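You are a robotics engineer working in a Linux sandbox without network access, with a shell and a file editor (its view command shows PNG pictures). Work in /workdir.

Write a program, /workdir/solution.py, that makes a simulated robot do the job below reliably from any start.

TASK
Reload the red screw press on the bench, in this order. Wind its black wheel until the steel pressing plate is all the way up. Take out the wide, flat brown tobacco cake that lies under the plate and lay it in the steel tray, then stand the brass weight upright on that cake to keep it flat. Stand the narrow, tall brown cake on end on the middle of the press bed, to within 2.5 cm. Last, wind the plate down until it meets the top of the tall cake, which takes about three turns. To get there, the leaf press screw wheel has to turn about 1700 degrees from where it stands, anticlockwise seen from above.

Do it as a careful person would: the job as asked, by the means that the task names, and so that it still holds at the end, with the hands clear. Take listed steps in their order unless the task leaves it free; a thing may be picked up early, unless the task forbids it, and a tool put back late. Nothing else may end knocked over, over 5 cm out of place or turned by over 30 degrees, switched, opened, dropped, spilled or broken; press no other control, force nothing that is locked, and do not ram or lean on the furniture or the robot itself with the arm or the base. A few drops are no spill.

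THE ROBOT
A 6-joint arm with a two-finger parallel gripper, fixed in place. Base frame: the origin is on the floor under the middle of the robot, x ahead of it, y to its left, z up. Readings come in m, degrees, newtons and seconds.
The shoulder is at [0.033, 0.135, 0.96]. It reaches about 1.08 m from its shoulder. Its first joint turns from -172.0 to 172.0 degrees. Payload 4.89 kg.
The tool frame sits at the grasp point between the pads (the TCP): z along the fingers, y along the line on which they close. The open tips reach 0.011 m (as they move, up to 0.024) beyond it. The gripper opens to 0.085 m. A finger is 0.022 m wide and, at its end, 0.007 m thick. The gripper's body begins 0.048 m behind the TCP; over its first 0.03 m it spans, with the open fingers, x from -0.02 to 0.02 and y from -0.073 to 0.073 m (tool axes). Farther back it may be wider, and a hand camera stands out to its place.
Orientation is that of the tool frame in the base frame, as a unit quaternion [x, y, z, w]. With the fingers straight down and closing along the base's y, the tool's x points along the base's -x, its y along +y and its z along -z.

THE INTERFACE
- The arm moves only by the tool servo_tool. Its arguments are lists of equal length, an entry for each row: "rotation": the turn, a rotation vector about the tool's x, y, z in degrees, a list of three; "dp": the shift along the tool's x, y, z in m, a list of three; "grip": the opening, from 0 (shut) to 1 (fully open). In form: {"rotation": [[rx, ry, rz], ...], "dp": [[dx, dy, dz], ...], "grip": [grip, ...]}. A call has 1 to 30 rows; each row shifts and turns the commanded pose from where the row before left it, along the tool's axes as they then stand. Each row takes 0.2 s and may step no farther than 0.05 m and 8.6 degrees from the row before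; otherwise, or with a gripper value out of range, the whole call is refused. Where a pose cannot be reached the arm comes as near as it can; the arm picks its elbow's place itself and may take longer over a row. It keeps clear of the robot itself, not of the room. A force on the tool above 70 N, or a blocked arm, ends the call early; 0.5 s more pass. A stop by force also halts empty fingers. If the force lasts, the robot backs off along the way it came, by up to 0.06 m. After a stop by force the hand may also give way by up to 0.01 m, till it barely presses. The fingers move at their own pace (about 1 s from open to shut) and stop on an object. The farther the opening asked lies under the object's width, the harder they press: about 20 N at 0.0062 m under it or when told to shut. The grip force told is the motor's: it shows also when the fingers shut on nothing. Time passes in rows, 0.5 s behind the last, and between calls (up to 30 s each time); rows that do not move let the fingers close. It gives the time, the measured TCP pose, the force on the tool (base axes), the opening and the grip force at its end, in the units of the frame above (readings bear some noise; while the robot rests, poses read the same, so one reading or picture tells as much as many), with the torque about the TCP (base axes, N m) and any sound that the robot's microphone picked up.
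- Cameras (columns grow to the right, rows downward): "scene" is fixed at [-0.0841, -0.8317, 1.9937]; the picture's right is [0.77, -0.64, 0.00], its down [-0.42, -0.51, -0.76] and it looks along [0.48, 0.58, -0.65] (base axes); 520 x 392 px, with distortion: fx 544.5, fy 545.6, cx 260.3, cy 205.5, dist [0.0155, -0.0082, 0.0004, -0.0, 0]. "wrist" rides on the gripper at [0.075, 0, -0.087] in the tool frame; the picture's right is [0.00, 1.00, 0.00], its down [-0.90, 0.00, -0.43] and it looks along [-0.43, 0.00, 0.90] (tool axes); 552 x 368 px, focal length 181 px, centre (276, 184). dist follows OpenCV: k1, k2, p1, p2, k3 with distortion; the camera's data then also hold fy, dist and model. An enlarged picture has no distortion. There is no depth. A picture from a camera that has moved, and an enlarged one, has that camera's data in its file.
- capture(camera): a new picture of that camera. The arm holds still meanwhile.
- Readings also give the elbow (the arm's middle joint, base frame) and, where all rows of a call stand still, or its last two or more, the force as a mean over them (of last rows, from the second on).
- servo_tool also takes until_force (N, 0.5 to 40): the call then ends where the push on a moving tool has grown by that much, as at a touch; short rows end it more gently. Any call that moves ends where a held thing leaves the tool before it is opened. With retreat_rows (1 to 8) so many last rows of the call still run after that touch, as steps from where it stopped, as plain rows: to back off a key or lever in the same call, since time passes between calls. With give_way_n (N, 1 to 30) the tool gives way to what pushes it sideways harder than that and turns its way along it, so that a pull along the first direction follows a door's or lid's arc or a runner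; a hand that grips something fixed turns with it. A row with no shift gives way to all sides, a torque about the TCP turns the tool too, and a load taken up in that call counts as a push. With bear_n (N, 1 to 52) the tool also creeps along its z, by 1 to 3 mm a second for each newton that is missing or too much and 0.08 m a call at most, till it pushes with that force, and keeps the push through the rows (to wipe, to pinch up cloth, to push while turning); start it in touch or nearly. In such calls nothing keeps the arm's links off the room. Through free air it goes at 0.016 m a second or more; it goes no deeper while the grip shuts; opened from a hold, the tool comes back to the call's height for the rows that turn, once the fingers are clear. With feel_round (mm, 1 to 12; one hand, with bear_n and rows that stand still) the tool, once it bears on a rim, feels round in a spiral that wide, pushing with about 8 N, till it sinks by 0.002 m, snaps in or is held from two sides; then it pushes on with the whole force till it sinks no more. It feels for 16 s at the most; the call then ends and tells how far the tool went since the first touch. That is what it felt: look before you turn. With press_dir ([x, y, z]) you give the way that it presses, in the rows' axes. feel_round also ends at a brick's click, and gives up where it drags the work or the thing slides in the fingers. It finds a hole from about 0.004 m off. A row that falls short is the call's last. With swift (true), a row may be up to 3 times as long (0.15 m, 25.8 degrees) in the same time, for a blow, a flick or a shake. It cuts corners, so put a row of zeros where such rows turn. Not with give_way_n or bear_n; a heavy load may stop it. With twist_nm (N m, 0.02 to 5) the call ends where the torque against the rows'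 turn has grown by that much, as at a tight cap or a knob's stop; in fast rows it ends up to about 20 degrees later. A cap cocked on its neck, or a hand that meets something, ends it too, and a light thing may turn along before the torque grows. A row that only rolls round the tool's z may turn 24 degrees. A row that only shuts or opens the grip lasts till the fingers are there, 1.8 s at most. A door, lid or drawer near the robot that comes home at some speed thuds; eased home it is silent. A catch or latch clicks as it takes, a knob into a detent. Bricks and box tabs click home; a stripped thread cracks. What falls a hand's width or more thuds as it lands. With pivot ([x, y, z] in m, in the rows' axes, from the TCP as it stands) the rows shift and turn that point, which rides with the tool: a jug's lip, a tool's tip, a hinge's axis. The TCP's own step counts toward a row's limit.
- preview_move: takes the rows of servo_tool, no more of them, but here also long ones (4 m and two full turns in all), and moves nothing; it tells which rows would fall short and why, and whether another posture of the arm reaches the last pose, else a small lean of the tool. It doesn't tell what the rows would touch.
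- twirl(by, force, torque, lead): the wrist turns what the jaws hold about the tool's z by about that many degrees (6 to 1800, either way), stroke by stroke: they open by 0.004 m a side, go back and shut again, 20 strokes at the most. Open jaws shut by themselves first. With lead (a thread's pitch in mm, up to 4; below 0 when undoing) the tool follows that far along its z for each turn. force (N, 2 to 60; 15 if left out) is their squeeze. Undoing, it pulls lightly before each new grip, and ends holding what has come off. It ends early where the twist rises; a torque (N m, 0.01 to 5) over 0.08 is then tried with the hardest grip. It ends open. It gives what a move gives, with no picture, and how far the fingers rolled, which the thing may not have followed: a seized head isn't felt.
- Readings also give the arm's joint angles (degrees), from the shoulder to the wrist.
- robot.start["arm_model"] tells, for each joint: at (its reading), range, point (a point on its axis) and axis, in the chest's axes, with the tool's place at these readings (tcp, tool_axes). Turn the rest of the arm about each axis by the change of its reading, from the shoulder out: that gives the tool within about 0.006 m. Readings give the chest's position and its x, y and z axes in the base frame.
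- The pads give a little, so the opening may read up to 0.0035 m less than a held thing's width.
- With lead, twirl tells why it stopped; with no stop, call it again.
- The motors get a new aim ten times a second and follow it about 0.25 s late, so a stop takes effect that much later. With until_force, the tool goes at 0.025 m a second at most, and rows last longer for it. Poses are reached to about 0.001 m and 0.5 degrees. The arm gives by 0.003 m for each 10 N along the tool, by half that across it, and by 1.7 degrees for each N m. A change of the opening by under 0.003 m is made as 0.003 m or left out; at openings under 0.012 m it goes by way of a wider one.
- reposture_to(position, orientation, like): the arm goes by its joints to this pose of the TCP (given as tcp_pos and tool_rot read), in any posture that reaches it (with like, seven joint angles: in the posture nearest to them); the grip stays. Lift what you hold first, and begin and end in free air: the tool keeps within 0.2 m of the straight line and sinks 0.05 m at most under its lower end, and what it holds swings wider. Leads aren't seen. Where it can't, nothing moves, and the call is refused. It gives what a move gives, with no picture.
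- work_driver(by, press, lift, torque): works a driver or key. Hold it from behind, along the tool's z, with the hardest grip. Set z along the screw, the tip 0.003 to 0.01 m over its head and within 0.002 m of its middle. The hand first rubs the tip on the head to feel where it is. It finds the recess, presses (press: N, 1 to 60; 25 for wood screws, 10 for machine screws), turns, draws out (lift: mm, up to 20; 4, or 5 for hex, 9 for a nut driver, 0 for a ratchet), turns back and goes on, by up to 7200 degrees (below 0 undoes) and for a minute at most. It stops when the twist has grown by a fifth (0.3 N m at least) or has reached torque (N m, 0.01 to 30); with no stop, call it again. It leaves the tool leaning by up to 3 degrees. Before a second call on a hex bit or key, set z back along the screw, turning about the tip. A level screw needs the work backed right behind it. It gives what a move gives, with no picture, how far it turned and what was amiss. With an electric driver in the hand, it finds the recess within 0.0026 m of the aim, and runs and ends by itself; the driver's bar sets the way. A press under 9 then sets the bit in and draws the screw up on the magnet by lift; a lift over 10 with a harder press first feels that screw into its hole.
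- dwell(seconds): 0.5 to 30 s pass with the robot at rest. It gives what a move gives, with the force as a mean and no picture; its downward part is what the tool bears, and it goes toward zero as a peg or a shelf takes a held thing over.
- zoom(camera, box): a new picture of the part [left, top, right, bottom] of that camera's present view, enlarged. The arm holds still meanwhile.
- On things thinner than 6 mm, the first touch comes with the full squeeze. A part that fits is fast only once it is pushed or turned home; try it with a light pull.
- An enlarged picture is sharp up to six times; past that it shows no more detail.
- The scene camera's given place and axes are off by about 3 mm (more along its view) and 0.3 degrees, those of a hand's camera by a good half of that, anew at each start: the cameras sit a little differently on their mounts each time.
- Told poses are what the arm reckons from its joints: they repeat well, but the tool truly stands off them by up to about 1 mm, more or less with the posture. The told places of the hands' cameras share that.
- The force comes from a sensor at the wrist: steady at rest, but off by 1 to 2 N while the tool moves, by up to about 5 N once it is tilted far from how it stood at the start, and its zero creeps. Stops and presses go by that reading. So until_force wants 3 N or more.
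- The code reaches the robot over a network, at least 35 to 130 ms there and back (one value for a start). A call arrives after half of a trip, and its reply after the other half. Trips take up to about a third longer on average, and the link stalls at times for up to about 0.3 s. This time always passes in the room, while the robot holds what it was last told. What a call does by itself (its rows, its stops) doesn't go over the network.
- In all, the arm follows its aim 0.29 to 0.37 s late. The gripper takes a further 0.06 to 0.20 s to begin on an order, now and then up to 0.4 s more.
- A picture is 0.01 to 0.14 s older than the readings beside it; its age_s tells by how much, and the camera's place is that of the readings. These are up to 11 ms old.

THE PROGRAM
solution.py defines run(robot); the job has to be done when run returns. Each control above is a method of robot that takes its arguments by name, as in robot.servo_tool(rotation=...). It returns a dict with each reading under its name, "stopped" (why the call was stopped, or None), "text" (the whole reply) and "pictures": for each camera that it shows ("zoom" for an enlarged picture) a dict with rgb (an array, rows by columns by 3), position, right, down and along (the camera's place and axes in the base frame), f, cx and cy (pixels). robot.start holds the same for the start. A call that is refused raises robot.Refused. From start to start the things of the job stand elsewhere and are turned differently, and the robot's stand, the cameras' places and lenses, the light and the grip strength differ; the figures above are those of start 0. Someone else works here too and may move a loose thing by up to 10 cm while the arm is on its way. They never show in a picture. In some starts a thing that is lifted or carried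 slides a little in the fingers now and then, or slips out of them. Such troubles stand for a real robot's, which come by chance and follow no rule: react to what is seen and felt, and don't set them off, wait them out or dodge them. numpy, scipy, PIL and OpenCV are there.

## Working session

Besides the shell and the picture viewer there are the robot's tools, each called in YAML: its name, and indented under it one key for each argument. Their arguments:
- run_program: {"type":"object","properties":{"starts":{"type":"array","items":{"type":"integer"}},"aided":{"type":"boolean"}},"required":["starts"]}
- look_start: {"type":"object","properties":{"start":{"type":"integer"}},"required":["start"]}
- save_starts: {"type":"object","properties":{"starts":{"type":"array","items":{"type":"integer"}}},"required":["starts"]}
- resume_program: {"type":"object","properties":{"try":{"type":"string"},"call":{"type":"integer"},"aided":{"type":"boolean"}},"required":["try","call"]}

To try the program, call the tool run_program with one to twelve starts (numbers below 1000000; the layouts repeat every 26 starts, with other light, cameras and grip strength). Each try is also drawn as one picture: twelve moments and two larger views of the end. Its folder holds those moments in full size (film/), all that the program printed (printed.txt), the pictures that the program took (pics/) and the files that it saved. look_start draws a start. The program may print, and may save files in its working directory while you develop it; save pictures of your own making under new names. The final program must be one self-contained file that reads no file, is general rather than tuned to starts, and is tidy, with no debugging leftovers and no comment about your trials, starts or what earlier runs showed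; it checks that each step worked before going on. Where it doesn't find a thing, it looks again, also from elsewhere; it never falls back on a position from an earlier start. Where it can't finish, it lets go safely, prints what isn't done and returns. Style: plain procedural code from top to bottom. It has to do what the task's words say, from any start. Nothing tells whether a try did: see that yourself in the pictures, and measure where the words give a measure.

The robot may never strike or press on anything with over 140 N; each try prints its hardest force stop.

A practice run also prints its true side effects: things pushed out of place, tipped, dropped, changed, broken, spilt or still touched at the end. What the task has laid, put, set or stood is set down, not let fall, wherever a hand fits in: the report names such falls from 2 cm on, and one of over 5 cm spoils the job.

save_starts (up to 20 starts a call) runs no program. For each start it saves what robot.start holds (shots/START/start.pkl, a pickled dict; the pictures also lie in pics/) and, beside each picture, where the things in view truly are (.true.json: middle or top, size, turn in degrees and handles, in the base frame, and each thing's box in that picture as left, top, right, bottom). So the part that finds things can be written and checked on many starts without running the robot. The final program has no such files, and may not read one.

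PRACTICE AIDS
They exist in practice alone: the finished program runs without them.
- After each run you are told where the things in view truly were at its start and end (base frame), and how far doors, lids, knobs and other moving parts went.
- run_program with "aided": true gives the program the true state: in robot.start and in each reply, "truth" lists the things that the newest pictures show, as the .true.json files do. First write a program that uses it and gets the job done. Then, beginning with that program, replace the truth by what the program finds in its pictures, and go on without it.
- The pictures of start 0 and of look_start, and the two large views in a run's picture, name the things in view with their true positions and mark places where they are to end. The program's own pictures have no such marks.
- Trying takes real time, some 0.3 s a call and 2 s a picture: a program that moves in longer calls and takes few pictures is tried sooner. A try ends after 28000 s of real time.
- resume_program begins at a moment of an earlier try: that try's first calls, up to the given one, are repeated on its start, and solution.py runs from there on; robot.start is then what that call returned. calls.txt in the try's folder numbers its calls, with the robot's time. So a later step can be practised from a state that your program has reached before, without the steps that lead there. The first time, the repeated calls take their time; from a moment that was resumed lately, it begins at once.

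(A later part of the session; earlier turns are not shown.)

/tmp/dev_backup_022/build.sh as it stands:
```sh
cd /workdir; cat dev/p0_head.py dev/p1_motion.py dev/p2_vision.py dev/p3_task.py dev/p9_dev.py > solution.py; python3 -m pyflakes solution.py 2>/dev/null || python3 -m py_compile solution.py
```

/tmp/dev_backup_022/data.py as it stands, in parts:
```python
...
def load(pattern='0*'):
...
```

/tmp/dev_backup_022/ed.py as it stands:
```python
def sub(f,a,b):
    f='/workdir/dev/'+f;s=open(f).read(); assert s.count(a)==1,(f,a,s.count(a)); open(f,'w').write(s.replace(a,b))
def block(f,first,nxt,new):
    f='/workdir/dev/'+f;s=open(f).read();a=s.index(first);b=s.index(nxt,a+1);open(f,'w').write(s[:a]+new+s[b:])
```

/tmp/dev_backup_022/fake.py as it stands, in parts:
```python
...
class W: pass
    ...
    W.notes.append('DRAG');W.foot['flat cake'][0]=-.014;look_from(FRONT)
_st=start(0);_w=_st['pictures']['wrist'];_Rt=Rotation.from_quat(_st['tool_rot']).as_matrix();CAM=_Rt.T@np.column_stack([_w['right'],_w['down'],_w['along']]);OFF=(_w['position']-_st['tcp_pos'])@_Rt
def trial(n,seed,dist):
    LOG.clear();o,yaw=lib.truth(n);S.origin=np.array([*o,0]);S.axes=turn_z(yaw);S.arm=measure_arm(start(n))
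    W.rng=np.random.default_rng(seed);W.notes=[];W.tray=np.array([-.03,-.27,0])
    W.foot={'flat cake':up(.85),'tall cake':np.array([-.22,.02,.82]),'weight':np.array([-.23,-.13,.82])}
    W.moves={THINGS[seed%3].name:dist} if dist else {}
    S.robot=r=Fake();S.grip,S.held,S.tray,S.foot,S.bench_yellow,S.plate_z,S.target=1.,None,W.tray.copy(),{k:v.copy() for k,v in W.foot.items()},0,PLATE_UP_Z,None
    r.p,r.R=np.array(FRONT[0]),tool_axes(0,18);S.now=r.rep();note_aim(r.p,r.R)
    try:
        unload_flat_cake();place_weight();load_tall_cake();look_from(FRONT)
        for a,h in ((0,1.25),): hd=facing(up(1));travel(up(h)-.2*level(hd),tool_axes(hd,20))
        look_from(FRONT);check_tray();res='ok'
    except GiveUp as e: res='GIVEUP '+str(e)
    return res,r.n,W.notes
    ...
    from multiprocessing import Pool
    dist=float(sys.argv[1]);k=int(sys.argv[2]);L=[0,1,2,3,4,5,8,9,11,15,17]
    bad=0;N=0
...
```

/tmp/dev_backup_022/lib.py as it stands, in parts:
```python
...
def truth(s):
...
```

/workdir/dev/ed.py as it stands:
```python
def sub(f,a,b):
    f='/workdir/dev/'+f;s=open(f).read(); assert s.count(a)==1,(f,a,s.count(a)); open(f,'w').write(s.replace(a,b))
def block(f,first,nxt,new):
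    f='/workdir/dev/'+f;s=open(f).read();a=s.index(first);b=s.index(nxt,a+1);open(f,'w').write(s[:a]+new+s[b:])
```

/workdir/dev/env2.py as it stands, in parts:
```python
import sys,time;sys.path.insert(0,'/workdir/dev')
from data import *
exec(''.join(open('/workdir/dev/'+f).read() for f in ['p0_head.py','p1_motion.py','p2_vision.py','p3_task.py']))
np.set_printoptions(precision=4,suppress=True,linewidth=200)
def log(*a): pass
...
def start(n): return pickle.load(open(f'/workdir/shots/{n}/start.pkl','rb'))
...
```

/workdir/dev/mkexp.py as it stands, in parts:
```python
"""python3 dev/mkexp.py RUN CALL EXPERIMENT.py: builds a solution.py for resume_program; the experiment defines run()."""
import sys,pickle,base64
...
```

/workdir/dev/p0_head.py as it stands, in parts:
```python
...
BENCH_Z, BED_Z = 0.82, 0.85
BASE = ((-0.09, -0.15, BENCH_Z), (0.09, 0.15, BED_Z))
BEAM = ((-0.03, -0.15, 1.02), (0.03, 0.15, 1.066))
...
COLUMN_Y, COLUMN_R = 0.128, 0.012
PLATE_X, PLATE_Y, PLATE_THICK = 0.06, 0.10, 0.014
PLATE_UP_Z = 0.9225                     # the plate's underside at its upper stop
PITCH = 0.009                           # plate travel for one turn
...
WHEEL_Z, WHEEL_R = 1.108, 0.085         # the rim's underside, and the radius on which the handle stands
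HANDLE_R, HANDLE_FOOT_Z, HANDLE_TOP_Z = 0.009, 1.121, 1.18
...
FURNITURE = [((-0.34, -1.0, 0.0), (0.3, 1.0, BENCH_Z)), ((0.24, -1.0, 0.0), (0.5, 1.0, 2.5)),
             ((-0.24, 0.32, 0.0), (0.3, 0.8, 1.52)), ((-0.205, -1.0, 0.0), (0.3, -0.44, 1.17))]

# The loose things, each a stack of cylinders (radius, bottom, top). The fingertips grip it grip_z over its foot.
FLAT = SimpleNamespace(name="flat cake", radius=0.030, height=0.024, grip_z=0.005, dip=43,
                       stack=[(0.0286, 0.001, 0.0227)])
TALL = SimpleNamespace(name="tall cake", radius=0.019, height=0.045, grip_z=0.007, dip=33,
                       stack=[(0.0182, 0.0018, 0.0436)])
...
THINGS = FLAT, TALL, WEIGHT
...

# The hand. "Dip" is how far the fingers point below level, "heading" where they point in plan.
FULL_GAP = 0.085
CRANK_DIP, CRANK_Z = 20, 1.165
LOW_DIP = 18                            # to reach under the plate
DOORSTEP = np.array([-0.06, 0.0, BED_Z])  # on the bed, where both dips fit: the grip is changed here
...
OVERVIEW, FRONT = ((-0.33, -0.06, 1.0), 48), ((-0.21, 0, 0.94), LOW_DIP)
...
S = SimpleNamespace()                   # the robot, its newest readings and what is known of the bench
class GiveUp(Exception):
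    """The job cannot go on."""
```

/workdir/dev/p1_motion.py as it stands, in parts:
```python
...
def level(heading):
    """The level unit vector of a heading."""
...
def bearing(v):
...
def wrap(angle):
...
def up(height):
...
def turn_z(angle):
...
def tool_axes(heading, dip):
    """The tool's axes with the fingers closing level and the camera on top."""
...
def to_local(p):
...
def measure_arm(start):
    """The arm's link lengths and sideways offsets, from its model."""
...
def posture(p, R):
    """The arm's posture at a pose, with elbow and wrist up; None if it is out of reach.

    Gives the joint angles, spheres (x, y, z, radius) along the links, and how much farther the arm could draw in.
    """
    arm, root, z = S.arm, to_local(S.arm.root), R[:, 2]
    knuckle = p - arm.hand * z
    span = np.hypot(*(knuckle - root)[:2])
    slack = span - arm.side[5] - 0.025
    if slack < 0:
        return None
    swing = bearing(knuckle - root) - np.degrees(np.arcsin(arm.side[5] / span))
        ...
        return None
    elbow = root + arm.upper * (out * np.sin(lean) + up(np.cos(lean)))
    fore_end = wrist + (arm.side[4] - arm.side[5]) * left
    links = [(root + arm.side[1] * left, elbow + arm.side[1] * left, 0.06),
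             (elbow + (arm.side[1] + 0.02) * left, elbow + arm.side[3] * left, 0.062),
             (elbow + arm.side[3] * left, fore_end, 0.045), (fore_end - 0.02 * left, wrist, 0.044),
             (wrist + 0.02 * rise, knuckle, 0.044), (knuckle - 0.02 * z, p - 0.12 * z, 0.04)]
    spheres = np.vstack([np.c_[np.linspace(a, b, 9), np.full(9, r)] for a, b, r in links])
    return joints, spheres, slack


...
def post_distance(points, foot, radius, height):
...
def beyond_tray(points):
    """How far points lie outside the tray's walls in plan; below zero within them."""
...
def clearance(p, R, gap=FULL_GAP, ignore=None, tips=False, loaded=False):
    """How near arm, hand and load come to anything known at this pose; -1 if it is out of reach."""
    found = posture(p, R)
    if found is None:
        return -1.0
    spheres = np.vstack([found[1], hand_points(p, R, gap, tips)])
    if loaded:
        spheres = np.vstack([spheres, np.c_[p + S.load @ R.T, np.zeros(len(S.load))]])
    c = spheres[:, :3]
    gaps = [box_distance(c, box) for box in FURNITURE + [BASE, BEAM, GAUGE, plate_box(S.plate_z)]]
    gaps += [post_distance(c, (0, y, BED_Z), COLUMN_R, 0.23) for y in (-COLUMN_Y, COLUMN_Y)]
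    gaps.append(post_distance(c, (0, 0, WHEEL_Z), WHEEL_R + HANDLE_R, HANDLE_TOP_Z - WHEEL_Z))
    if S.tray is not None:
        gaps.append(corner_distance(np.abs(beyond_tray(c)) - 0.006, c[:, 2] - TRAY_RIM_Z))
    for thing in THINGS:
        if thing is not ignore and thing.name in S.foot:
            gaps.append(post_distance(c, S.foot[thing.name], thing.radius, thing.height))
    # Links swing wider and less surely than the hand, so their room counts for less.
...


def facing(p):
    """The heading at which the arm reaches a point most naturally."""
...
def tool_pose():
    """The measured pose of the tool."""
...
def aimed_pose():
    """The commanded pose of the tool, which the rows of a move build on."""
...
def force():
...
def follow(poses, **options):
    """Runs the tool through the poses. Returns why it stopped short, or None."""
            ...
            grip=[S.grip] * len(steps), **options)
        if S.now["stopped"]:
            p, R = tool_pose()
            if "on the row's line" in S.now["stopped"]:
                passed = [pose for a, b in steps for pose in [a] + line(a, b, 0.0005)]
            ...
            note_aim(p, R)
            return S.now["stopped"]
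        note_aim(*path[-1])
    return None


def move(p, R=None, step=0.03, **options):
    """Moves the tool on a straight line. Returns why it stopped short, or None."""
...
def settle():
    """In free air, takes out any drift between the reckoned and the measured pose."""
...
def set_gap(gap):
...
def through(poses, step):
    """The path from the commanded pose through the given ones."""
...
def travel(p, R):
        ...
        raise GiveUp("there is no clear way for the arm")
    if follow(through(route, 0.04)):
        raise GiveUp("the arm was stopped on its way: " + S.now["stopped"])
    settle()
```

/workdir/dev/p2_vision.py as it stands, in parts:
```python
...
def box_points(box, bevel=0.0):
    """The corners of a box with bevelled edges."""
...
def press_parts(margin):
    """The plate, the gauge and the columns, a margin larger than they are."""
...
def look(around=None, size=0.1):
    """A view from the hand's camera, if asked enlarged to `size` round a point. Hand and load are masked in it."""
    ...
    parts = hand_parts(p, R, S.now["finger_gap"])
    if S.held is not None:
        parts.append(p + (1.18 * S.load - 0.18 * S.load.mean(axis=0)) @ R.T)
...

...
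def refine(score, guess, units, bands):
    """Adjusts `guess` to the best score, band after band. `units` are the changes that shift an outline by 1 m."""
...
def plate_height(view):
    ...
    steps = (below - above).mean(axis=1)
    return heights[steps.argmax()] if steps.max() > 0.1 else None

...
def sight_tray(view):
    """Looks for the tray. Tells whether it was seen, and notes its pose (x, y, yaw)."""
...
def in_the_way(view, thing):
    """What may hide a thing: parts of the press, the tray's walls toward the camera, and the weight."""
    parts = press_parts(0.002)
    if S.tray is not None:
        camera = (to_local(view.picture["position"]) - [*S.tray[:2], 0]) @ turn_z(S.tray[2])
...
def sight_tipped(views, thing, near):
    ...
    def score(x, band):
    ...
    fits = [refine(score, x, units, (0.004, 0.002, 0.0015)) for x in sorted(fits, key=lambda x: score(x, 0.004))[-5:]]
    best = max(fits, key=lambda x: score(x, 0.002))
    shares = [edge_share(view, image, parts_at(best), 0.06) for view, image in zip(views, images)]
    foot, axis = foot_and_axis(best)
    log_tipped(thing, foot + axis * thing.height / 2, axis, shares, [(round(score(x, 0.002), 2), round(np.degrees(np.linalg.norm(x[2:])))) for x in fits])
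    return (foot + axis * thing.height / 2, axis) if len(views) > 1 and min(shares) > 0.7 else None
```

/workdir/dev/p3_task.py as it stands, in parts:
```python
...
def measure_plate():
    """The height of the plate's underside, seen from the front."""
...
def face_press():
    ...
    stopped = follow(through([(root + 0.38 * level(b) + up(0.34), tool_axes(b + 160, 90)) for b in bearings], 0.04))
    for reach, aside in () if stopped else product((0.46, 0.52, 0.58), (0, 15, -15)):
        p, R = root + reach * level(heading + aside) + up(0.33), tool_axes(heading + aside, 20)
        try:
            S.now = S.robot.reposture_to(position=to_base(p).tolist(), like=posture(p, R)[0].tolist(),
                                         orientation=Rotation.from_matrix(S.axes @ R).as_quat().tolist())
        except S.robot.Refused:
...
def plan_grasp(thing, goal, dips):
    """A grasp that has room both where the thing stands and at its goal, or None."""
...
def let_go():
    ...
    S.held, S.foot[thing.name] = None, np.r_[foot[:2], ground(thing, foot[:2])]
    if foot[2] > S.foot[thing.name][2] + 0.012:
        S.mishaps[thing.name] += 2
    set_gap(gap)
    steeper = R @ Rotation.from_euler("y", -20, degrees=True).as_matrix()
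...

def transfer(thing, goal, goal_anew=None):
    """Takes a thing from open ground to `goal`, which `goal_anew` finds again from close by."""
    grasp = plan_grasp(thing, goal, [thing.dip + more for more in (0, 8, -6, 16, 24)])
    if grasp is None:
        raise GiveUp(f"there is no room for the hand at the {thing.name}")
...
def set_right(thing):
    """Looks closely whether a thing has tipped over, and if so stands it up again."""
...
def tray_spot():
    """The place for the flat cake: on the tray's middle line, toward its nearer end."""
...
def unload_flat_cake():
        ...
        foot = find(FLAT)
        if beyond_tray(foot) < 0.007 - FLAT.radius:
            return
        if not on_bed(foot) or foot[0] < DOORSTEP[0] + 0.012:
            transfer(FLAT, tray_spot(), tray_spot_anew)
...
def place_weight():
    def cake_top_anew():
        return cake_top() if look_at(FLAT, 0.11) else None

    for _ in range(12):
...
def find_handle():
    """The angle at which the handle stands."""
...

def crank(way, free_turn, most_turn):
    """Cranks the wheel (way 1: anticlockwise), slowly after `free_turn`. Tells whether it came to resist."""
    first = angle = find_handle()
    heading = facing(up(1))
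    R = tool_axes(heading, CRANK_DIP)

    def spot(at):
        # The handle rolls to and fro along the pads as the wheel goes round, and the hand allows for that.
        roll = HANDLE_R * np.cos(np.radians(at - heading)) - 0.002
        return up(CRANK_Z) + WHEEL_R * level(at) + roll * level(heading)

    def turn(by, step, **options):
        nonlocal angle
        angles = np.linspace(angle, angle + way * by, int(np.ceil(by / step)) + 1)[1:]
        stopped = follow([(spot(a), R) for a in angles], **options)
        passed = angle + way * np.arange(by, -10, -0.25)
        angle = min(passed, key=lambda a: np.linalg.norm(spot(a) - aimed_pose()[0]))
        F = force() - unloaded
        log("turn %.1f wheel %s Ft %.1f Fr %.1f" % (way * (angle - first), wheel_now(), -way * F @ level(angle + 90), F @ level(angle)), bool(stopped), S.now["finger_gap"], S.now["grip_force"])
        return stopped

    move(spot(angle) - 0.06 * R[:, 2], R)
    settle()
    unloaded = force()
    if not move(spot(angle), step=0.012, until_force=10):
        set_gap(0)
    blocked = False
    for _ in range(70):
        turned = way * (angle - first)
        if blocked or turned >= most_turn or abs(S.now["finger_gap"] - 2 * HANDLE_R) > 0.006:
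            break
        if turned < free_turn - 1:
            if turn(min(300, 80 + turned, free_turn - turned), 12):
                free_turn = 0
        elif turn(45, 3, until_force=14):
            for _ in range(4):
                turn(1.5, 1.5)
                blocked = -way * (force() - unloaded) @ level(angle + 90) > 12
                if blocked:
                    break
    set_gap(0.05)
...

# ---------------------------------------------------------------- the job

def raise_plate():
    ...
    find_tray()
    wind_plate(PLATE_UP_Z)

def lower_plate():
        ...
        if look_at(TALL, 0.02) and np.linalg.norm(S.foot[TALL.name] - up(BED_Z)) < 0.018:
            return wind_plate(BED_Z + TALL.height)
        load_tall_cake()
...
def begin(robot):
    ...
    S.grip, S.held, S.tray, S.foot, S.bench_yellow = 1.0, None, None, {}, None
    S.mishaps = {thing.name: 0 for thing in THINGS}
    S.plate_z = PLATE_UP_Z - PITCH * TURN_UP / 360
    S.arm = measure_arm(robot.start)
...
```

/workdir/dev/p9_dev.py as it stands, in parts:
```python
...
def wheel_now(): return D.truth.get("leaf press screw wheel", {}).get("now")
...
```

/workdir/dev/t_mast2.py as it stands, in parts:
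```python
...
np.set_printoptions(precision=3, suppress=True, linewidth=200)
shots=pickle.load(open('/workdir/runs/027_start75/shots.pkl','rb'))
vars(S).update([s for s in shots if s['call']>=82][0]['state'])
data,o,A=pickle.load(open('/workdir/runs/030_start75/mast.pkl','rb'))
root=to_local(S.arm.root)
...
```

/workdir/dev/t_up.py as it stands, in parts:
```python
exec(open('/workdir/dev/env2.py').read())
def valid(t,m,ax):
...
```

```bash
cd /workdir && cp -r dev /tmp/dev_backup_027 && cat > /tmp/e1.py <<'EOF'
import sys; sys.path.insert(0,'/workdir/dev')
from ed import *
sub('p0_head.py','''# The hand. "Dip"''','''# The robot's own mast and the head on it, in the base frame: (foot, radius, height).
MAST = [((-0.082, -0.165, 0.0), 0.038, 1.45), ((-0.11, -0.195, 1.45), 0.1, 0.2)]

# The hand. "Dip"''')
sub('p1_motion.py','''    return joints, spheres, slack
''','''    in_base = spheres[:, :3] @ S.axes.T + S.origin
    slack = min(slack, *((post_distance(in_base, *post) - spheres[:, 3]).min() for post in MAST))
    return (joints, spheres, slack) if slack > 0 else None
''')
sub('p1_motion.py','''and how much farther the arm could draw in.''','''and how far the arm is from its limits.''')
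sub('p1_motion.py','''        if S.now["stopped"]:
            p, R = tool_pose()
            if "on the row's line" in S.now["stopped"]:''','''        stopped = S.now["stopped"] or ("a pose was out of reach" if "out of reach" in S.now["text"] else None)
        if stopped:
            p, R = tool_pose()
            if "on the row's line" in stopped:''')
sub('p1_motion.py','''            return S.now["stopped"]
''','''            return stopped
''')
sub('p1_motion.py','''    if follow(through(route, 0.04)):
        raise GiveUp("the arm was stopped on its way: " + S.now["stopped"])
''','''    stopped = follow(through(route, 0.04))
    if stopped:
        raise GiveUp("the arm was stopped on its way: " + stopped)
''')
sub('p2_vision.py','''    return heights[steps.argmax()] if steps.max() > 0.1 else None''','''    return heights[steps.argmax()] - PLATE_BEVEL if steps.max() > 0.1 else None''')
sub('p0_head.py','''PLATE_X, PLATE_Y, PLATE_THICK = 0.06, 0.10, 0.014''','''PLATE_X, PLATE_Y, PLATE_THICK, PLATE_BEVEL = 0.06, 0.10, 0.014, 0.0015''')
block('p3_task.py','def crank(','# ---------------------------------------------------------------- the job','''def crank(way, free_turn, most_turn):
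    """Cranks the wheel (way 1: anticlockwise), slowly after `free_turn`. Tells whether it came to resist.

    It lets go early if the handle does not stay squarely between the pads.
    """
    first = angle = find_handle()
    heading = facing(up(1))
    R = tool_axes(heading, CRANK_DIP)

    def spot(at):
        # The handle rolls to and fro about the pads' middle as the wheel goes round, and the hand allows for that.
        roll = HANDLE_R * np.cos(np.radians(at - heading)) - PAD_MIDDLE
        return up(CRANK_Z) + WHEEL_R * level(at) + roll * level(heading)

    def turn(by, step, **options):
        nonlocal angle
        angles = np.linspace(angle, angle + way * by, int(np.ceil(by / step)) + 1)[1:]
        stopped = follow([(spot(a), R) for a in angles], **options)
        passed = angle + way * np.arange(by, -10, -0.25)
        angle = min(passed, key=lambda a: np.linalg.norm(spot(a) - aimed_pose()[0]))
        log("turn %.1f wheel %s Ft %.1f Fr %.1f" % (way * (angle - first), wheel_now(), resistance(), (force() - unloaded) @ level(angle)), bool(stopped), S.now["finger_gap"], S.now["grip_force"])
        return stopped

    def resistance():
        return -way * (force() - unloaded) @ level(angle + 90)

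    def square():
        return abs(S.now["finger_gap"] - 2 * HANDLE_R) < 0.0022 and abs((force() - unloaded) @ level(angle)) < 32

    move(spot(angle) - 0.06 * R[:, 2], R)
    settle()
    unloaded = force()
    if not move(spot(angle), step=0.012, until_force=10):
        set_gap(0)
    blocked = False
    for _ in range(70):
        turned = way * (angle - first)
        if blocked or turned >= most_turn or not square():
            break
        if turned < free_turn - 1:
            if turn(min(300, 80 + turned, free_turn - turned), 12):
                break
        elif turn(45, 3, until_force=14):
            for _ in range(4):
                if square() and not blocked:
                    turn(1.5, 1.5)
                    blocked = resistance() > 12
    set_gap(0.05)
    p = aimed_pose()[0]
    move(p - (0.15 + p @ level(heading)) * level(heading) + up(0.02))
    settle()
    log("released", wheel_now())
    return blocked


def wind_plate(way, target):
    """Winds the plate up (way 1) or down until it meets resistance, and checks by sight that it is at the target."""
    height, blocks = measure_plate(), 0
    for _ in range(8):
        turn = way * (target - height) / PITCH * 360
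        blocked = crank(way, turn - 130, turn + 200)
        S.plate_z = target
        height = measure_plate()
        if blocked and abs(height - target) < 0.004:
            S.plate_z = target
            return
        blocks += blocked
        if blocks > 1 or way * (height - target) > 0.004:
            break
    raise GiveUp(f"the plate stands {abs(height - target) * 1000:.0f} mm from where it should stop")


''')
sub('p3_task.py','wind_plate(PLATE_UP_Z)','wind_plate(1, PLATE_UP_Z)')
sub('p3_task.py','wind_plate(BED_Z + TALL.height)','wind_plate(-1, BED_Z + TALL.height)')
sub('p0_head.py','''FULL_GAP = 0.085
''','''FULL_GAP = 0.085
PAD_MIDDLE = 0.007                      # beyond the TCP, with the fingers nearly shut
''')
block('p3_task.py','''    for reach, aside in () if stopped''','''        try:
            S.now = S.robot.reposture_to''','''    toward_front = -np.sign(wrap(heading + bearing(S.axes[:, 0])) - 10)
    for aside, reach in () if stopped else product(toward_front * np.array([0, 15, 30]), (0.46, 0.52)):
        p, R = root + reach * level(heading + aside) + up(0.33), tool_axes(heading + aside, 20)
        if clearance(p, R) < 0.005:
            log("no room for reposture", reach, aside)
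            continue
''')
EOF
python3 /tmp/e1.py && sh dev/build.sh && cat > /tmp/t1.py <<'EOF'
exec(open('/workdir/dev/env2.py').read())
shots=pickle.load(open('/workdir/runs/027_start75/shots.pkl','rb'))
vars(S).update([s for s in shots if s['call']>=82][0]['state'])
data,o,A=pickle.load(open('/workdir/runs/030_start75/mast.pkl','rb'))
root=to_local(S.arm.root);miss=0;cons=[]
for reach,z,dip,aside,off,way,j1s,k,txt in data:
    if k is None or k<3: continue
    ok=[posture(np.r_[(root + reach * level(j-off))[:2], z], tool_axes(j-off + aside, dip)) is not None for j in j1s]
    kk=ok.index(False) if False in ok else 99
    if kk>k: miss+=1;print('miss',way,round(reach,2),round(z,2),j1s[k],kk-k)
    cons.append(k-kk)
print(miss,np.bincount(np.clip(cons,0,10)))
for n in range(26):
    o,yaw=lib.truth(n);S.origin=np.array([*o,0]);S.axes=turn_z(yaw);S.arm=measure_arm(start(n));S.tray=None;S.foot={};S.plate_z=.88
    root, heading = to_local(S.arm.root), facing(up(1))
    tf=-np.sign(wrap(heading + bearing(S.axes[:, 0])) - 10)
    print(n,root.round(2),'%.0f'%wrap(heading + bearing(S.axes[:, 0])),[round(float(clearance(root + reach * level(heading + aside) + up(0.33), tool_axes(heading + aside, 20))),3) for aside,reach in product(tf*np.array([0,15,30]),(.46,.52))])
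EOF
python3 /tmp/t1.py
```

```text
miss -1 0.37 0.9 -108.0 2
miss -1 0.64 0.99 -110.0 1
miss -1 0.42 0.98 -108.0 2
miss -1 0.56 1.24 -110.0 1
miss -1 0.51 0.93 -110.0 1
miss -1 0.54 1.0 -110.0 1
miss -1 0.4 0.85 -108.0 2
miss -1 0.84 0.89 -126.0 1
miss -1 0.63 0.93 -110.0 1
miss -1 0.67 1.16 -110.0 1
miss -1 0.42 0.88 -110.0 1
miss -1 0.47 1.01 -108.0 2
miss -1 0.42 1.04 -108.0 2
miss -1 0.69 1.05 -110.0 1
miss -1 0.42 1.02 -108.0 1
miss -1 0.77 0.85 -126.0 1
miss -1 0.61 1.03 -110.0 1
miss -1 0.73 1.25 -110.0 1
miss -1 0.4 1.16 -108.0 2
miss -1 0.74 1.0 -124.0 1
miss -1 0.58 0.98 -110.0 1
miss -1 0.55 0.98 -110.0 1
miss -1 0.69 1.21 -110.0 1
miss -1 0.42 1.15 -108.0 2
miss -1 0.72 1.11 -110.0 1
miss -1 0.41 0.98 -108.0 1
miss -1 0.37 0.95 -108.0 2
miss -1 0.76 0.91 -126.0 73
28 [ 55  33 105  43   5   5   2   1]
0 [-0.72  0.12  0.96] -9 [0.018, 0.031, 0.018, 0.026, 0.018, -0.011]
1 [-0.77 -0.23  0.96] 17 [0.018, 0.023, 0.018, 0.028, 0.018, 0.032]
2 [-0.69 -0.19  0.96] -30 [0.018, 0.029, 0.018, 0.032, 0.018, 0.028]
3 [-0.67 -0.33  0.96] 26 [0.018, 0.02, 0.018, 0.025, 0.018, 0.03]
4 [-0.72 -0.08  0.96] 6 [0.018, 0.026, 0.018, 0.021, 0.017, 0.017]
5 [-0.69 -0.32  0.96] 70 [-1.0, 0.009, 0.005, 0.012, 0.015, 0.016]
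6 [-0.72 -0.08  0.96] 6 [0.018, 0.026, 0.018, 0.021, 0.017, 0.017]
7 [-0.72 -0.08  0.96] 6 [0.018, 0.026, 0.018, 0.021, 0.017, 0.017]
8 [-0.78 -0.22  0.96] -74 [-1.0, -1.0, -1.0, 0.011, 0.015, 0.022]
9 [-0.64 -0.24  0.96] -25 [0.018, 0.03, 0.018, 0.031, 0.018, 0.027]
10 [-0.69 -0.19  0.96] -30 [0.018, 0.029, 0.018, 0.032, 0.018, 0.028]
11 [-0.69 -0.09  0.96] -38 [0.018, 0.025, 0.018, 0.031, 0.018, 0.031]
12 [-0.67 -0.33  0.96] 26 [0.018, 0.02, 0.018, 0.025, 0.018, 0.03]
13 [-0.69 -0.19  0.96] -30 [0.018, 0.029, 0.018, 0.032, 0.018, 0.028]
14 [-0.72  0.12  0.96] -9 [0.018, 0.031, 0.018, 0.026, 0.018, -0.011]
15 [-0.69 -0.22  0.96] 63 [0.001, 0.01, 0.01, 0.014, 0.018, 0.018]
16 [-0.64 -0.24  0.96] -25 [0.018, 0.03, 0.018, 0.031, 0.018, 0.026]
17 [-0.74 -0.22  0.96] 62 [0.001, 0.01, 0.011, 0.014, 0.018, 0.018]
18 [-0.77 -0.23  0.96] 17 [0.018, 0.023, 0.018, 0.028, 0.018, 0.032]
19 [-0.69 -0.32  0.96] 70 [-1.0, 0.009, 0.005, 0.012, 0.015, 0.016]
20 [-0.67 -0.33  0.96] 26 [0.018, 0.02, 0.018, 0.025, 0.018, 0.03]
21 [-0.69 -0.19  0.96] -30 [0.018, 0.029, 0.018, 0.032, 0.018, 0.028]
22 [-0.64 -0.24  0.96] -25 [0.018, 0.03, 0.018, 0.031, 0.018, 0.027]
23 [-0.78 -0.22  0.96] -74 [-1.0, -1.0, -1.0, 0.011, 0.015, 0.022]
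24 [-0.69 -0.19  0.96] -30 [0.018, 0.029, 0.018, 0.032, 0.018, 0.028]
25 [-0.69 -0.32  0.96] 70 [-1.0, 0.009, 0.005, 0.012, 0.015, 0.016]
```

```bash
cd /workdir && python3 - <<'EOF'
import sys; sys.path.insert(0,'/workdir/dev')
from ed import *
sub('p0_head.py','0.0), 0.038, 1.45)','0.0), 0.045, 1.45)')
sub('fake.py',"    r.p,r.R=np.array(FRONT[0])","    S.mishaps={t.name:0 for t in THINGS}\n    r.p,r.R=np.array(FRONT[0])")
sub('fake.py',"_st=start(0)","def set_right(t): W.notes.append('INSPECT');S.mishaps[t.name]=0\n_st=start(0)")
EOF
python3 /tmp/t1.py | grep -v "^[0-9]* \[-" ; time python3 dev/fake.py 0 1 | cut -c1-400
```

```text
miss -1 0.37 0.9 -108.0 1
miss -1 0.42 0.98 -108.0 1
miss -1 0.4 0.85 -108.0 1
miss -1 0.47 1.01 -108.0 1
miss -1 0.42 1.04 -108.0 1
miss -1 0.4 1.16 -108.0 1
miss -1 0.42 1.15 -108.0 1
miss -1 0.37 0.95 -108.0 1
8 [ 24  25  38 112  42   5   2   1]
(0, 0, 0.0) ('ok', 56, []) [] 
(1, 300, 0.0) ('ok', 56, []) [] 
(2, 600, 0.0) ('ok', 56, []) [] 
(3, 900, 0.0) ('ok', 56, []) [] 
(4, 1200, 0.0) ('ok', 56, []) [] 
(5, 1500, 0.0) ('ok', 56, []) [] 
(8, 2400, 0.0) ('ok', 56, []) ['travel [-0.33 -0.06  1.  ] room 0.0116 enough 0.0137 1'] 
(9, 2700, 0.0) ('ok', 56, []) [] 
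(11, 3300, 0.0) ('ok', 56, []) [] 
(15, 4500, 0.0) ('ok', 56, []) [] 
(17, 5100, 0.0) ('ok', 56, []) [] 
0 of 11
real	0m27.811s
user	0m50.448s
sys	0m0.193s
```

```bash
cd /workdir && sed -i 's/L=\[0,1,2,3,4,5,8,9,11,15,17\]/L=eval(sys.argv[3]) if len(sys.argv)>3 else [0,1,2,3,4,5,8,9,11,15,17]/' dev/fake.py && time python3 dev/fake.py 0.07 60 "[8]" | cut -c1-500
```

```text
0 of 60
real	2m5.635s
user	4m2.593s
sys	0m0.200s
```

```bash
cd /workdir && time python3 dev/fake.py 0.1 18 | cut -c1-500
```

```text
0 of 198
real	6m57.501s
user	13m38.961s
sys	0m0.386s
```

```bash
cd /workdir && cat dev/t_tip.py; grep -c tipped runs/02[567]*/log.txt | grep -v ":0"
```

```text
exec(open('/workdir/dev/env2.py').read())
def log_tipped(thing,middle,axis,shares,fits): S.res=middle,axis,shares,fits
def vw(s):
    v=view_of(pic(s));p=to_local(s["state"]["aim"][0]);R=S.axes.T@s["state"]["aim"][1]
    return masked(v,hand_parts(p,R,s['gap']))
def groups(pat):
    sh=load(pat);out=[]
    for i,s in enumerate(sh):
        if 'foot' not in s['state'] or s['state'].get('held') is not None or 'mishaps' not in s['state']: continue
        for t in THINGS:
            if t.name not in s['state']['foot'] and s['state']['mishaps'][t.name]>=2:
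                g=[]
                for u in sh[i+1:i+4]:
                    if u['run']==s['run'] and t.name in u['state']['foot'] and np.allclose(u['state']['foot'][t.name],sh[i+1]['state']['foot'][t.name]) and u['state']['mishaps'][t.name]>=2: g.append(u)
                    else: break
                if g: out.append((t,g))
    return out
def one(a):
    t,g=a;t=[u for u in THINGS if u.name==t.name][0];restore(g[0]);t0=time.time()
    views=[vw(s) for s in g];r=sight_tipped(views,t,S.foot[t.name]);m,ax,sh,fits=S.res;tr=g[-1]['truth'][t.name]
    tilt=np.degrees(np.arccos(ax[2]));e=(m-to_local(tr['centre']))*1000
    dt=abs(tilt-tr['tilt']) if t is WEIGHT else abs(min(tilt,180-tilt)-min(tr['tilt'],180-tr['tilt']))
    ims=[draw(v,thing_parts(t,m-ax*t.height/2,ax)) for v in views]
    return '%s %d %s n%d tilt %.0f true %d az %.0f err %s %s %s %.1fs %s'%(g[0]['run'],g[0]['call'],t.name,len(g),tilt,tr['tilt'],bearing(ax),e.round(1),np.round(sh,2),[(float(a),b) for a,b in fits],time.time()-t0,'BAD'*bool(dt>10 or np.linalg.norm(e)>6 or r is None)),ims
if __name__=='__main__':
    from multiprocessing import Pool
    G=[g for p in sys.argv[1:] for g in groups(p)];allims=[]
    with Pool(2) as P:
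        for line,ims in P.imap(one,G):
            print(line,flush=True)
            if 'weight' in line or 'BAD' in line: allims+=(ims+[ims[0]*0]*3)[:3]
    if allims: sheet(allims[:12],3,400,267)
runs/025_start48/log.txt:2
runs/026_start48/log.txt:15
runs/027_start48/log.txt:3
runs/027_start53/log.txt:1
runs/027_start71/log.txt:2
runs/027_start75/log.txt:6
```

```bash
cd /workdir && python3 - <<'EOF'
import sys; sys.path.insert(0,'/workdir/dev')
from ed import *
sub('p2_vision.py','''    best = max(fits, key=lambda x: score(x, 0.002))
''','''    best = max(fits, key=lambda x: score(x, 0.002))
    upright = np.r_[refine(lambda xy, band: score(np.r_[xy, 0, 0], band), best[:2], [1, 1], (0.004, 0.002)), 0, 0]
    fits = [best, upright]
    if score(upright, 0.002) > 0.97 * score(best, 0.002):
        best = upright
''')
EOF
python3 dev/t_tip.py '025*' '026*' '027*' | cut -c1-200
```

```text
025_start48 4 flat cake n2 tilt 89 true 93 az -7 err [ 1.1 -1.9  0.3] [1. 1.] [(1.55, 89), (0.51, 0)] 13.1s 
025_start48 27 flat cake n3 tilt 5 true 0 az -7 err [-0.2 -1.7  1.8] [1. 1. 1.] [(2.04, 5), (1.95, 0)] 25.7s 
026_start48 17 flat cake n3 tilt 0 true 0 az 0 err [ 0.8 -1.7 -0.5] [1. 1. 1.] [(1.96, 2), (1.93, 0)] 18.0s 
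026_start48 40 flat cake n3 tilt 141 true 34 az -3 err [ 0.5 -1.5  0.7] [1. 1. 1.] [(2.15, 141), (0.78, 0)] 25.6s 
026_start48 65 flat cake n3 tilt 178 true 0 az 134 err [ 0.8 -1.4  0.4] [1. 1. 1.] [(1.91, 182), (1.85, 0)] 22.2s 
026_start48 94 flat cake n3 tilt 41 true 34 az 174 err [-0.3 -2.1  0.5] [1. 1. 1.] [(2.2, 41), (0.85, 0)] 23.0s 
026_start48 121 flat cake n2 tilt 174 true 0 az -149 err [-0.6 -1.4  2.3] [1. 1.] [(1.33, 186), (1.21, 0)] 14.6s 
026_start48 146 tall cake n3 tilt 94 true 90 az -16 err [ 0.6 -1.7  1.5] [1. 1. 1.] [(2.06, 94), (0.64, 0)] 18.9s 
026_start48 166 tall cake n3 tilt 179 true 0 az -123 err [ 0.4 -1.8  0.4] [1. 1. 1.] [(2.0, 179), (1.94, 0)] 18.4s 
026_start48 193 tall cake n3 tilt 94 true 90 az -8 err [ 0.6 -2.1  1.6] [1. 1. 1.] [(2.24, 94), (0.91, 0)] 18.5s 
026_start48 218 tall cake n3 tilt 92 true 90 az 8 err [ 1.6 -1.7  0.7] [1. 1. 1.] [(2.11, 92), (0.76, 0)] 17.8s 
026_start48 246 tall cake n3 tilt 0 true 0 az 0 err [ 1.1 -1.5 -0.4] [1. 1. 1.] [(1.84, 2), (1.81, 0)] 22.2s 
026_start48 277 weight n3 tilt 92 true 90 az 176 err [ 1.1 -1.5 -0.5] [0.95 1.   1.  ] [(2.17, 92), (1.12, 0)] 51.1s 
026_start48 302 weight n2 tilt 95 true 90 az -127 err [ 1.1 -0.9 -0.2] [0.94 1.  ] [(1.47, 95), (0.8, 0)] 36.0s 
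026_start48 326 weight n2 tilt 0 true 0 az 0 err [-0.  -1.5 -0.5] [1. 1.] [(1.48, 1), (1.47, 0)] 33.4s 
026_start48 359 weight n3 tilt 89 true 90 az -47 err [ 0.2 -1.8 -0. ] [1.   0.98 0.97] [(2.04, 89), (0.7, 0)] 47.0s 
027_start48 86 weight n3 tilt 0 true 0 az 0 err [ 1.3 -0.9 -0.5] [0.08 1.   1.  ] [(1.45, 0), (1.46, 0)] 48.4s BAD
027_start48 110 weight n2 tilt 0 true 0 az 0 err [ 1.1 -1.3 -0.5] [1. 1.] [(1.46, 1), (1.45, 0)] 29.7s 
027_start53 102 weight n3 tilt 0 true 0 az 0 err [ 1.3 -1.8 -0.5] [0.95 1.   1.  ] [(2.07, 1), (2.04, 0)] 41.6s 
027_start71 85 flat cake n3 tilt 10 true 0 az 16 err [-0.6  0.7  4.4] [1.  1.  0.7] [(1.83, 10), (1.64, 0)] 29.5s BAD
027_start71 142 weight n3 tilt 0 true 0 az 0 err [ 0.2  1.5 -0.5] [1.   1.   0.99] [(2.2, 1), (2.17, 0)] 47.8s 
027_start75 95 weight n3 tilt 19 true 0 az -173 err [-0.2  1.8  4.5] [1. 1. 1.] [(2.26, 19), (2.04, 0)] 48.6s BAD
027_start75 125 weight n3 tilt 0 true 0 az 0 err [ 1.2  1.9 -0.5] [1.   1.   0.99] [(2.18, 1), (2.15, 0)] 41.0s 
027_start75 161 weight n3 tilt 0 true 0 az 0 err [ 1.   1.8 -0.5] [1. 1. 1.] [(2.19, 1), (2.16, 0)] 41.9s 
027_start75 199 weight n3 tilt 0 true 0 az 0 err [ 1.   1.9 -0.5] [1. 1. 1.] [(2.17, 1), (2.13, 0)] 45.3s 
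027_start75 237 weight n3 tilt 0 true 0 az 0 err [ 1.2  1.8 -0.5] [1. 1. 1.] [(2.21, 1), (2.16, 0)] 46.7s 
027_start75 275 weight n3 tilt 0 true 0 az 0 err [ 1.1  1.8 -0.5] [1.   1.   0.99] [(2.17, 1), (2.15, 0)] 47.5s 
```

```bash
cd /workdir && python3 - <<'EOF'
exec(open('/workdir/dev/env2.py').read())
import json,glob
seen=set()
for n in range(26):
    o,yaw=lib.truth(n);S.origin=np.array([*o,0]);S.axes=turn_z(yaw)
    for f in glob.glob(f'/workdir/shots/{n}/**/*.true.json',recursive=True):
        t=json.load(open(f)); t=t if isinstance(t,list) else t.get('things',t)
        for x in t:
            if 'leaf stack' in x['name'] and n not in seen: seen.add(n);print(n,to_local(x['centre']).round(3),x['size'],round(wrap(x['yaw']-yaw)))
EOF
```

```text
(no output)
```

```bash
cd /workdir && python3 - <<'EOF'
exec(open('/workdir/dev/env2.py').read())
import glob
for f in sorted(glob.glob('/workdir/runs/027*/shots.pkl')):
    s=pickle.load(open(f,'rb'))[-1];S.origin,S.axes=s['frame']
    print(f.split('/')[-2],list(s['truth']) if '34' in f else '')
    x=s['truth'].get('tied leaf stack')
    if x: print(to_local(x['centre']).round(3),x['size'],round(wrap(x['yaw']-bearing(S.axes[:,0]))))
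EOF
```

```text
027_start34 ['leaf press screw wheel', 'traytop', 'weight', 'tall cake', 'leaf press bed', 'leaf press needle', 'leaf press platen', 'tied leaf stack', 'gloves drawer', 'tray', 'flat cake', 'leaf conditioner door', 'tags drawer']
[-0.239  0.236  0.832] [0.146, 0.078, 0.024] -96
027_start48 
[-0.24   0.241  0.832] [0.146, 0.078, 0.024] -96
027_start53 
[-0.241  0.238  0.832] [0.146, 0.078, 0.024] -96
027_start60 
[-0.238  0.239  0.832] [0.146, 0.078, 0.024] -96
027_start65 
[-0.236  0.245  0.832] [0.146, 0.078, 0.024] -97
027_start66 
[-0.241  0.236  0.832] [0.146, 0.078, 0.024] -96
027_start67 
[-0.242  0.242  0.832] [0.146, 0.078, 0.024] -96
027_start69 
[-0.238  0.24   0.832] [0.146, 0.078, 0.024] -96
027_start70 
[-0.244  0.235  0.832] [0.146, 0.078, 0.024] -96
027_start71 
[-0.24   0.236  0.832] [0.146, 0.078, 0.024] -96
027_start75 
[-0.237  0.238  0.832] [0.146, 0.078, 0.024] -96
027_start77 
[-0.241  0.237  0.832] [0.146, 0.078, 0.024] -96
```

```bash
cd /workdir && python3 - <<'EOF'
import sys; sys.path.insert(0,'/workdir/dev')
from ed import *
sub('p2_vision.py','''    fits = [best, upright]
    if score(upright, 0.002) > 0.97 * score(best, 0.002):''','''    fits = [best, upright]
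    if score(upright, 0.002) > 0.8 * score(best, 0.002):''')
sub('p0_head.py','''             ((-0.24, 0.32, 0.0), (0.3, 0.8, 1.52)), ((-0.205, -1.0, 0.0), (0.3, -0.44, 1.17))]
''','''             ((-0.24, 0.32, 0.0), (0.3, 0.8, 1.52)), ((-0.205, -1.0, 0.0), (0.3, -0.44, 1.17))]
LEAVES = ((-0.285, 0.165, BENCH_Z), (-0.195, 0.315, 0.846))     # a tied stack, as brown as the cakes
''')
sub('p1_motion.py','FURNITURE + [BASE, BEAM,','FURNITURE + [LEAVES, BASE, BEAM,')
sub('p2_vision.py','''    """What may hide a thing: parts of the press, the tray's walls toward the camera, and the weight."""
    parts = press_parts(0.002)
''','''    """What may hide a thing: parts of the press, the leaves, the tray's walls toward the camera, and the weight."""
    parts = press_parts(0.002) + [box_points(LEAVES)]
''')
sub('p3_task.py','''    if foot[2] > S.foot[thing.name][2] + 0.012:
        S.mishaps[thing.name] += 2
''','''    S.fallen[thing.name] = foot[2] > S.foot[thing.name][2] + 0.012
    S.mishaps[thing.name] += 2 * S.fallen[thing.name]
''')
sub('p3_task.py','''    S.mishaps = {thing.name: 0 for thing in THINGS}
''','''    S.mishaps, S.fallen = ({thing.name: 0 for thing in THINGS} for _ in range(2))
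''')
sub('p3_task.py','''def transfer(thing, goal, goal_anew=None):
    """Takes a thing from open ground to `goal`, which `goal_anew` finds again from close by."""
    grasp = plan_grasp(thing, goal, [thing.dip + more for more in (0, 8, -6, 16, 24)])
''','''def open_grasp(thing, goal):
    """A grasp for a thing on open ground, or None."""
    return plan_grasp(thing, goal, [thing.dip + more for more in (0, 8, -6, 16, 24)])


def transfer(thing, goal, goal_anew=None):
    """Takes a thing from open ground to `goal`, which `goal_anew` finds again from close by."""
    grasp = open_grasp(thing, goal)
''')
sub('p3_task.py','''        if beyond_tray(foot) < 0.007 - FLAT.radius:
            return
''','''        in_tray = beyond_tray(foot) < 0.007 - FLAT.radius
        if in_tray and (not S.fallen[FLAT.name] or open_grasp(FLAT, tray_spot()) is None):
            return
''')
sub('p3_task.py','''    def cake_top_anew():
''','''    def cake_top_anew():
        sight_tray(look(tray_spot(), 0.2))
''')
sub('mkexp.py','''    if S.held is not None''','''    if not hasattr(S, "fallen"): S.fallen = {{thing.name: 0 for thing in THINGS}}
    if S.held is not None''')
sub('fake.py',"S.mishaps={t.name:0 for t in THINGS}","S.mishaps={t.name:0 for t in THINGS};S.fallen=dict(S.mishaps)")
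EOF
sh dev/build.sh; python3 dev/fake.py 0 1 "[0,8]" | cut -c1-300
```

```text
(0, 0, 0.0) ('ok', 56, []) [] 
(8, 2400, 0.0) ('ok', 56, []) ['travel [-0.33 -0.06  1.  ] room 0.0116 enough 0.0137 1'] 
0 of 2
```

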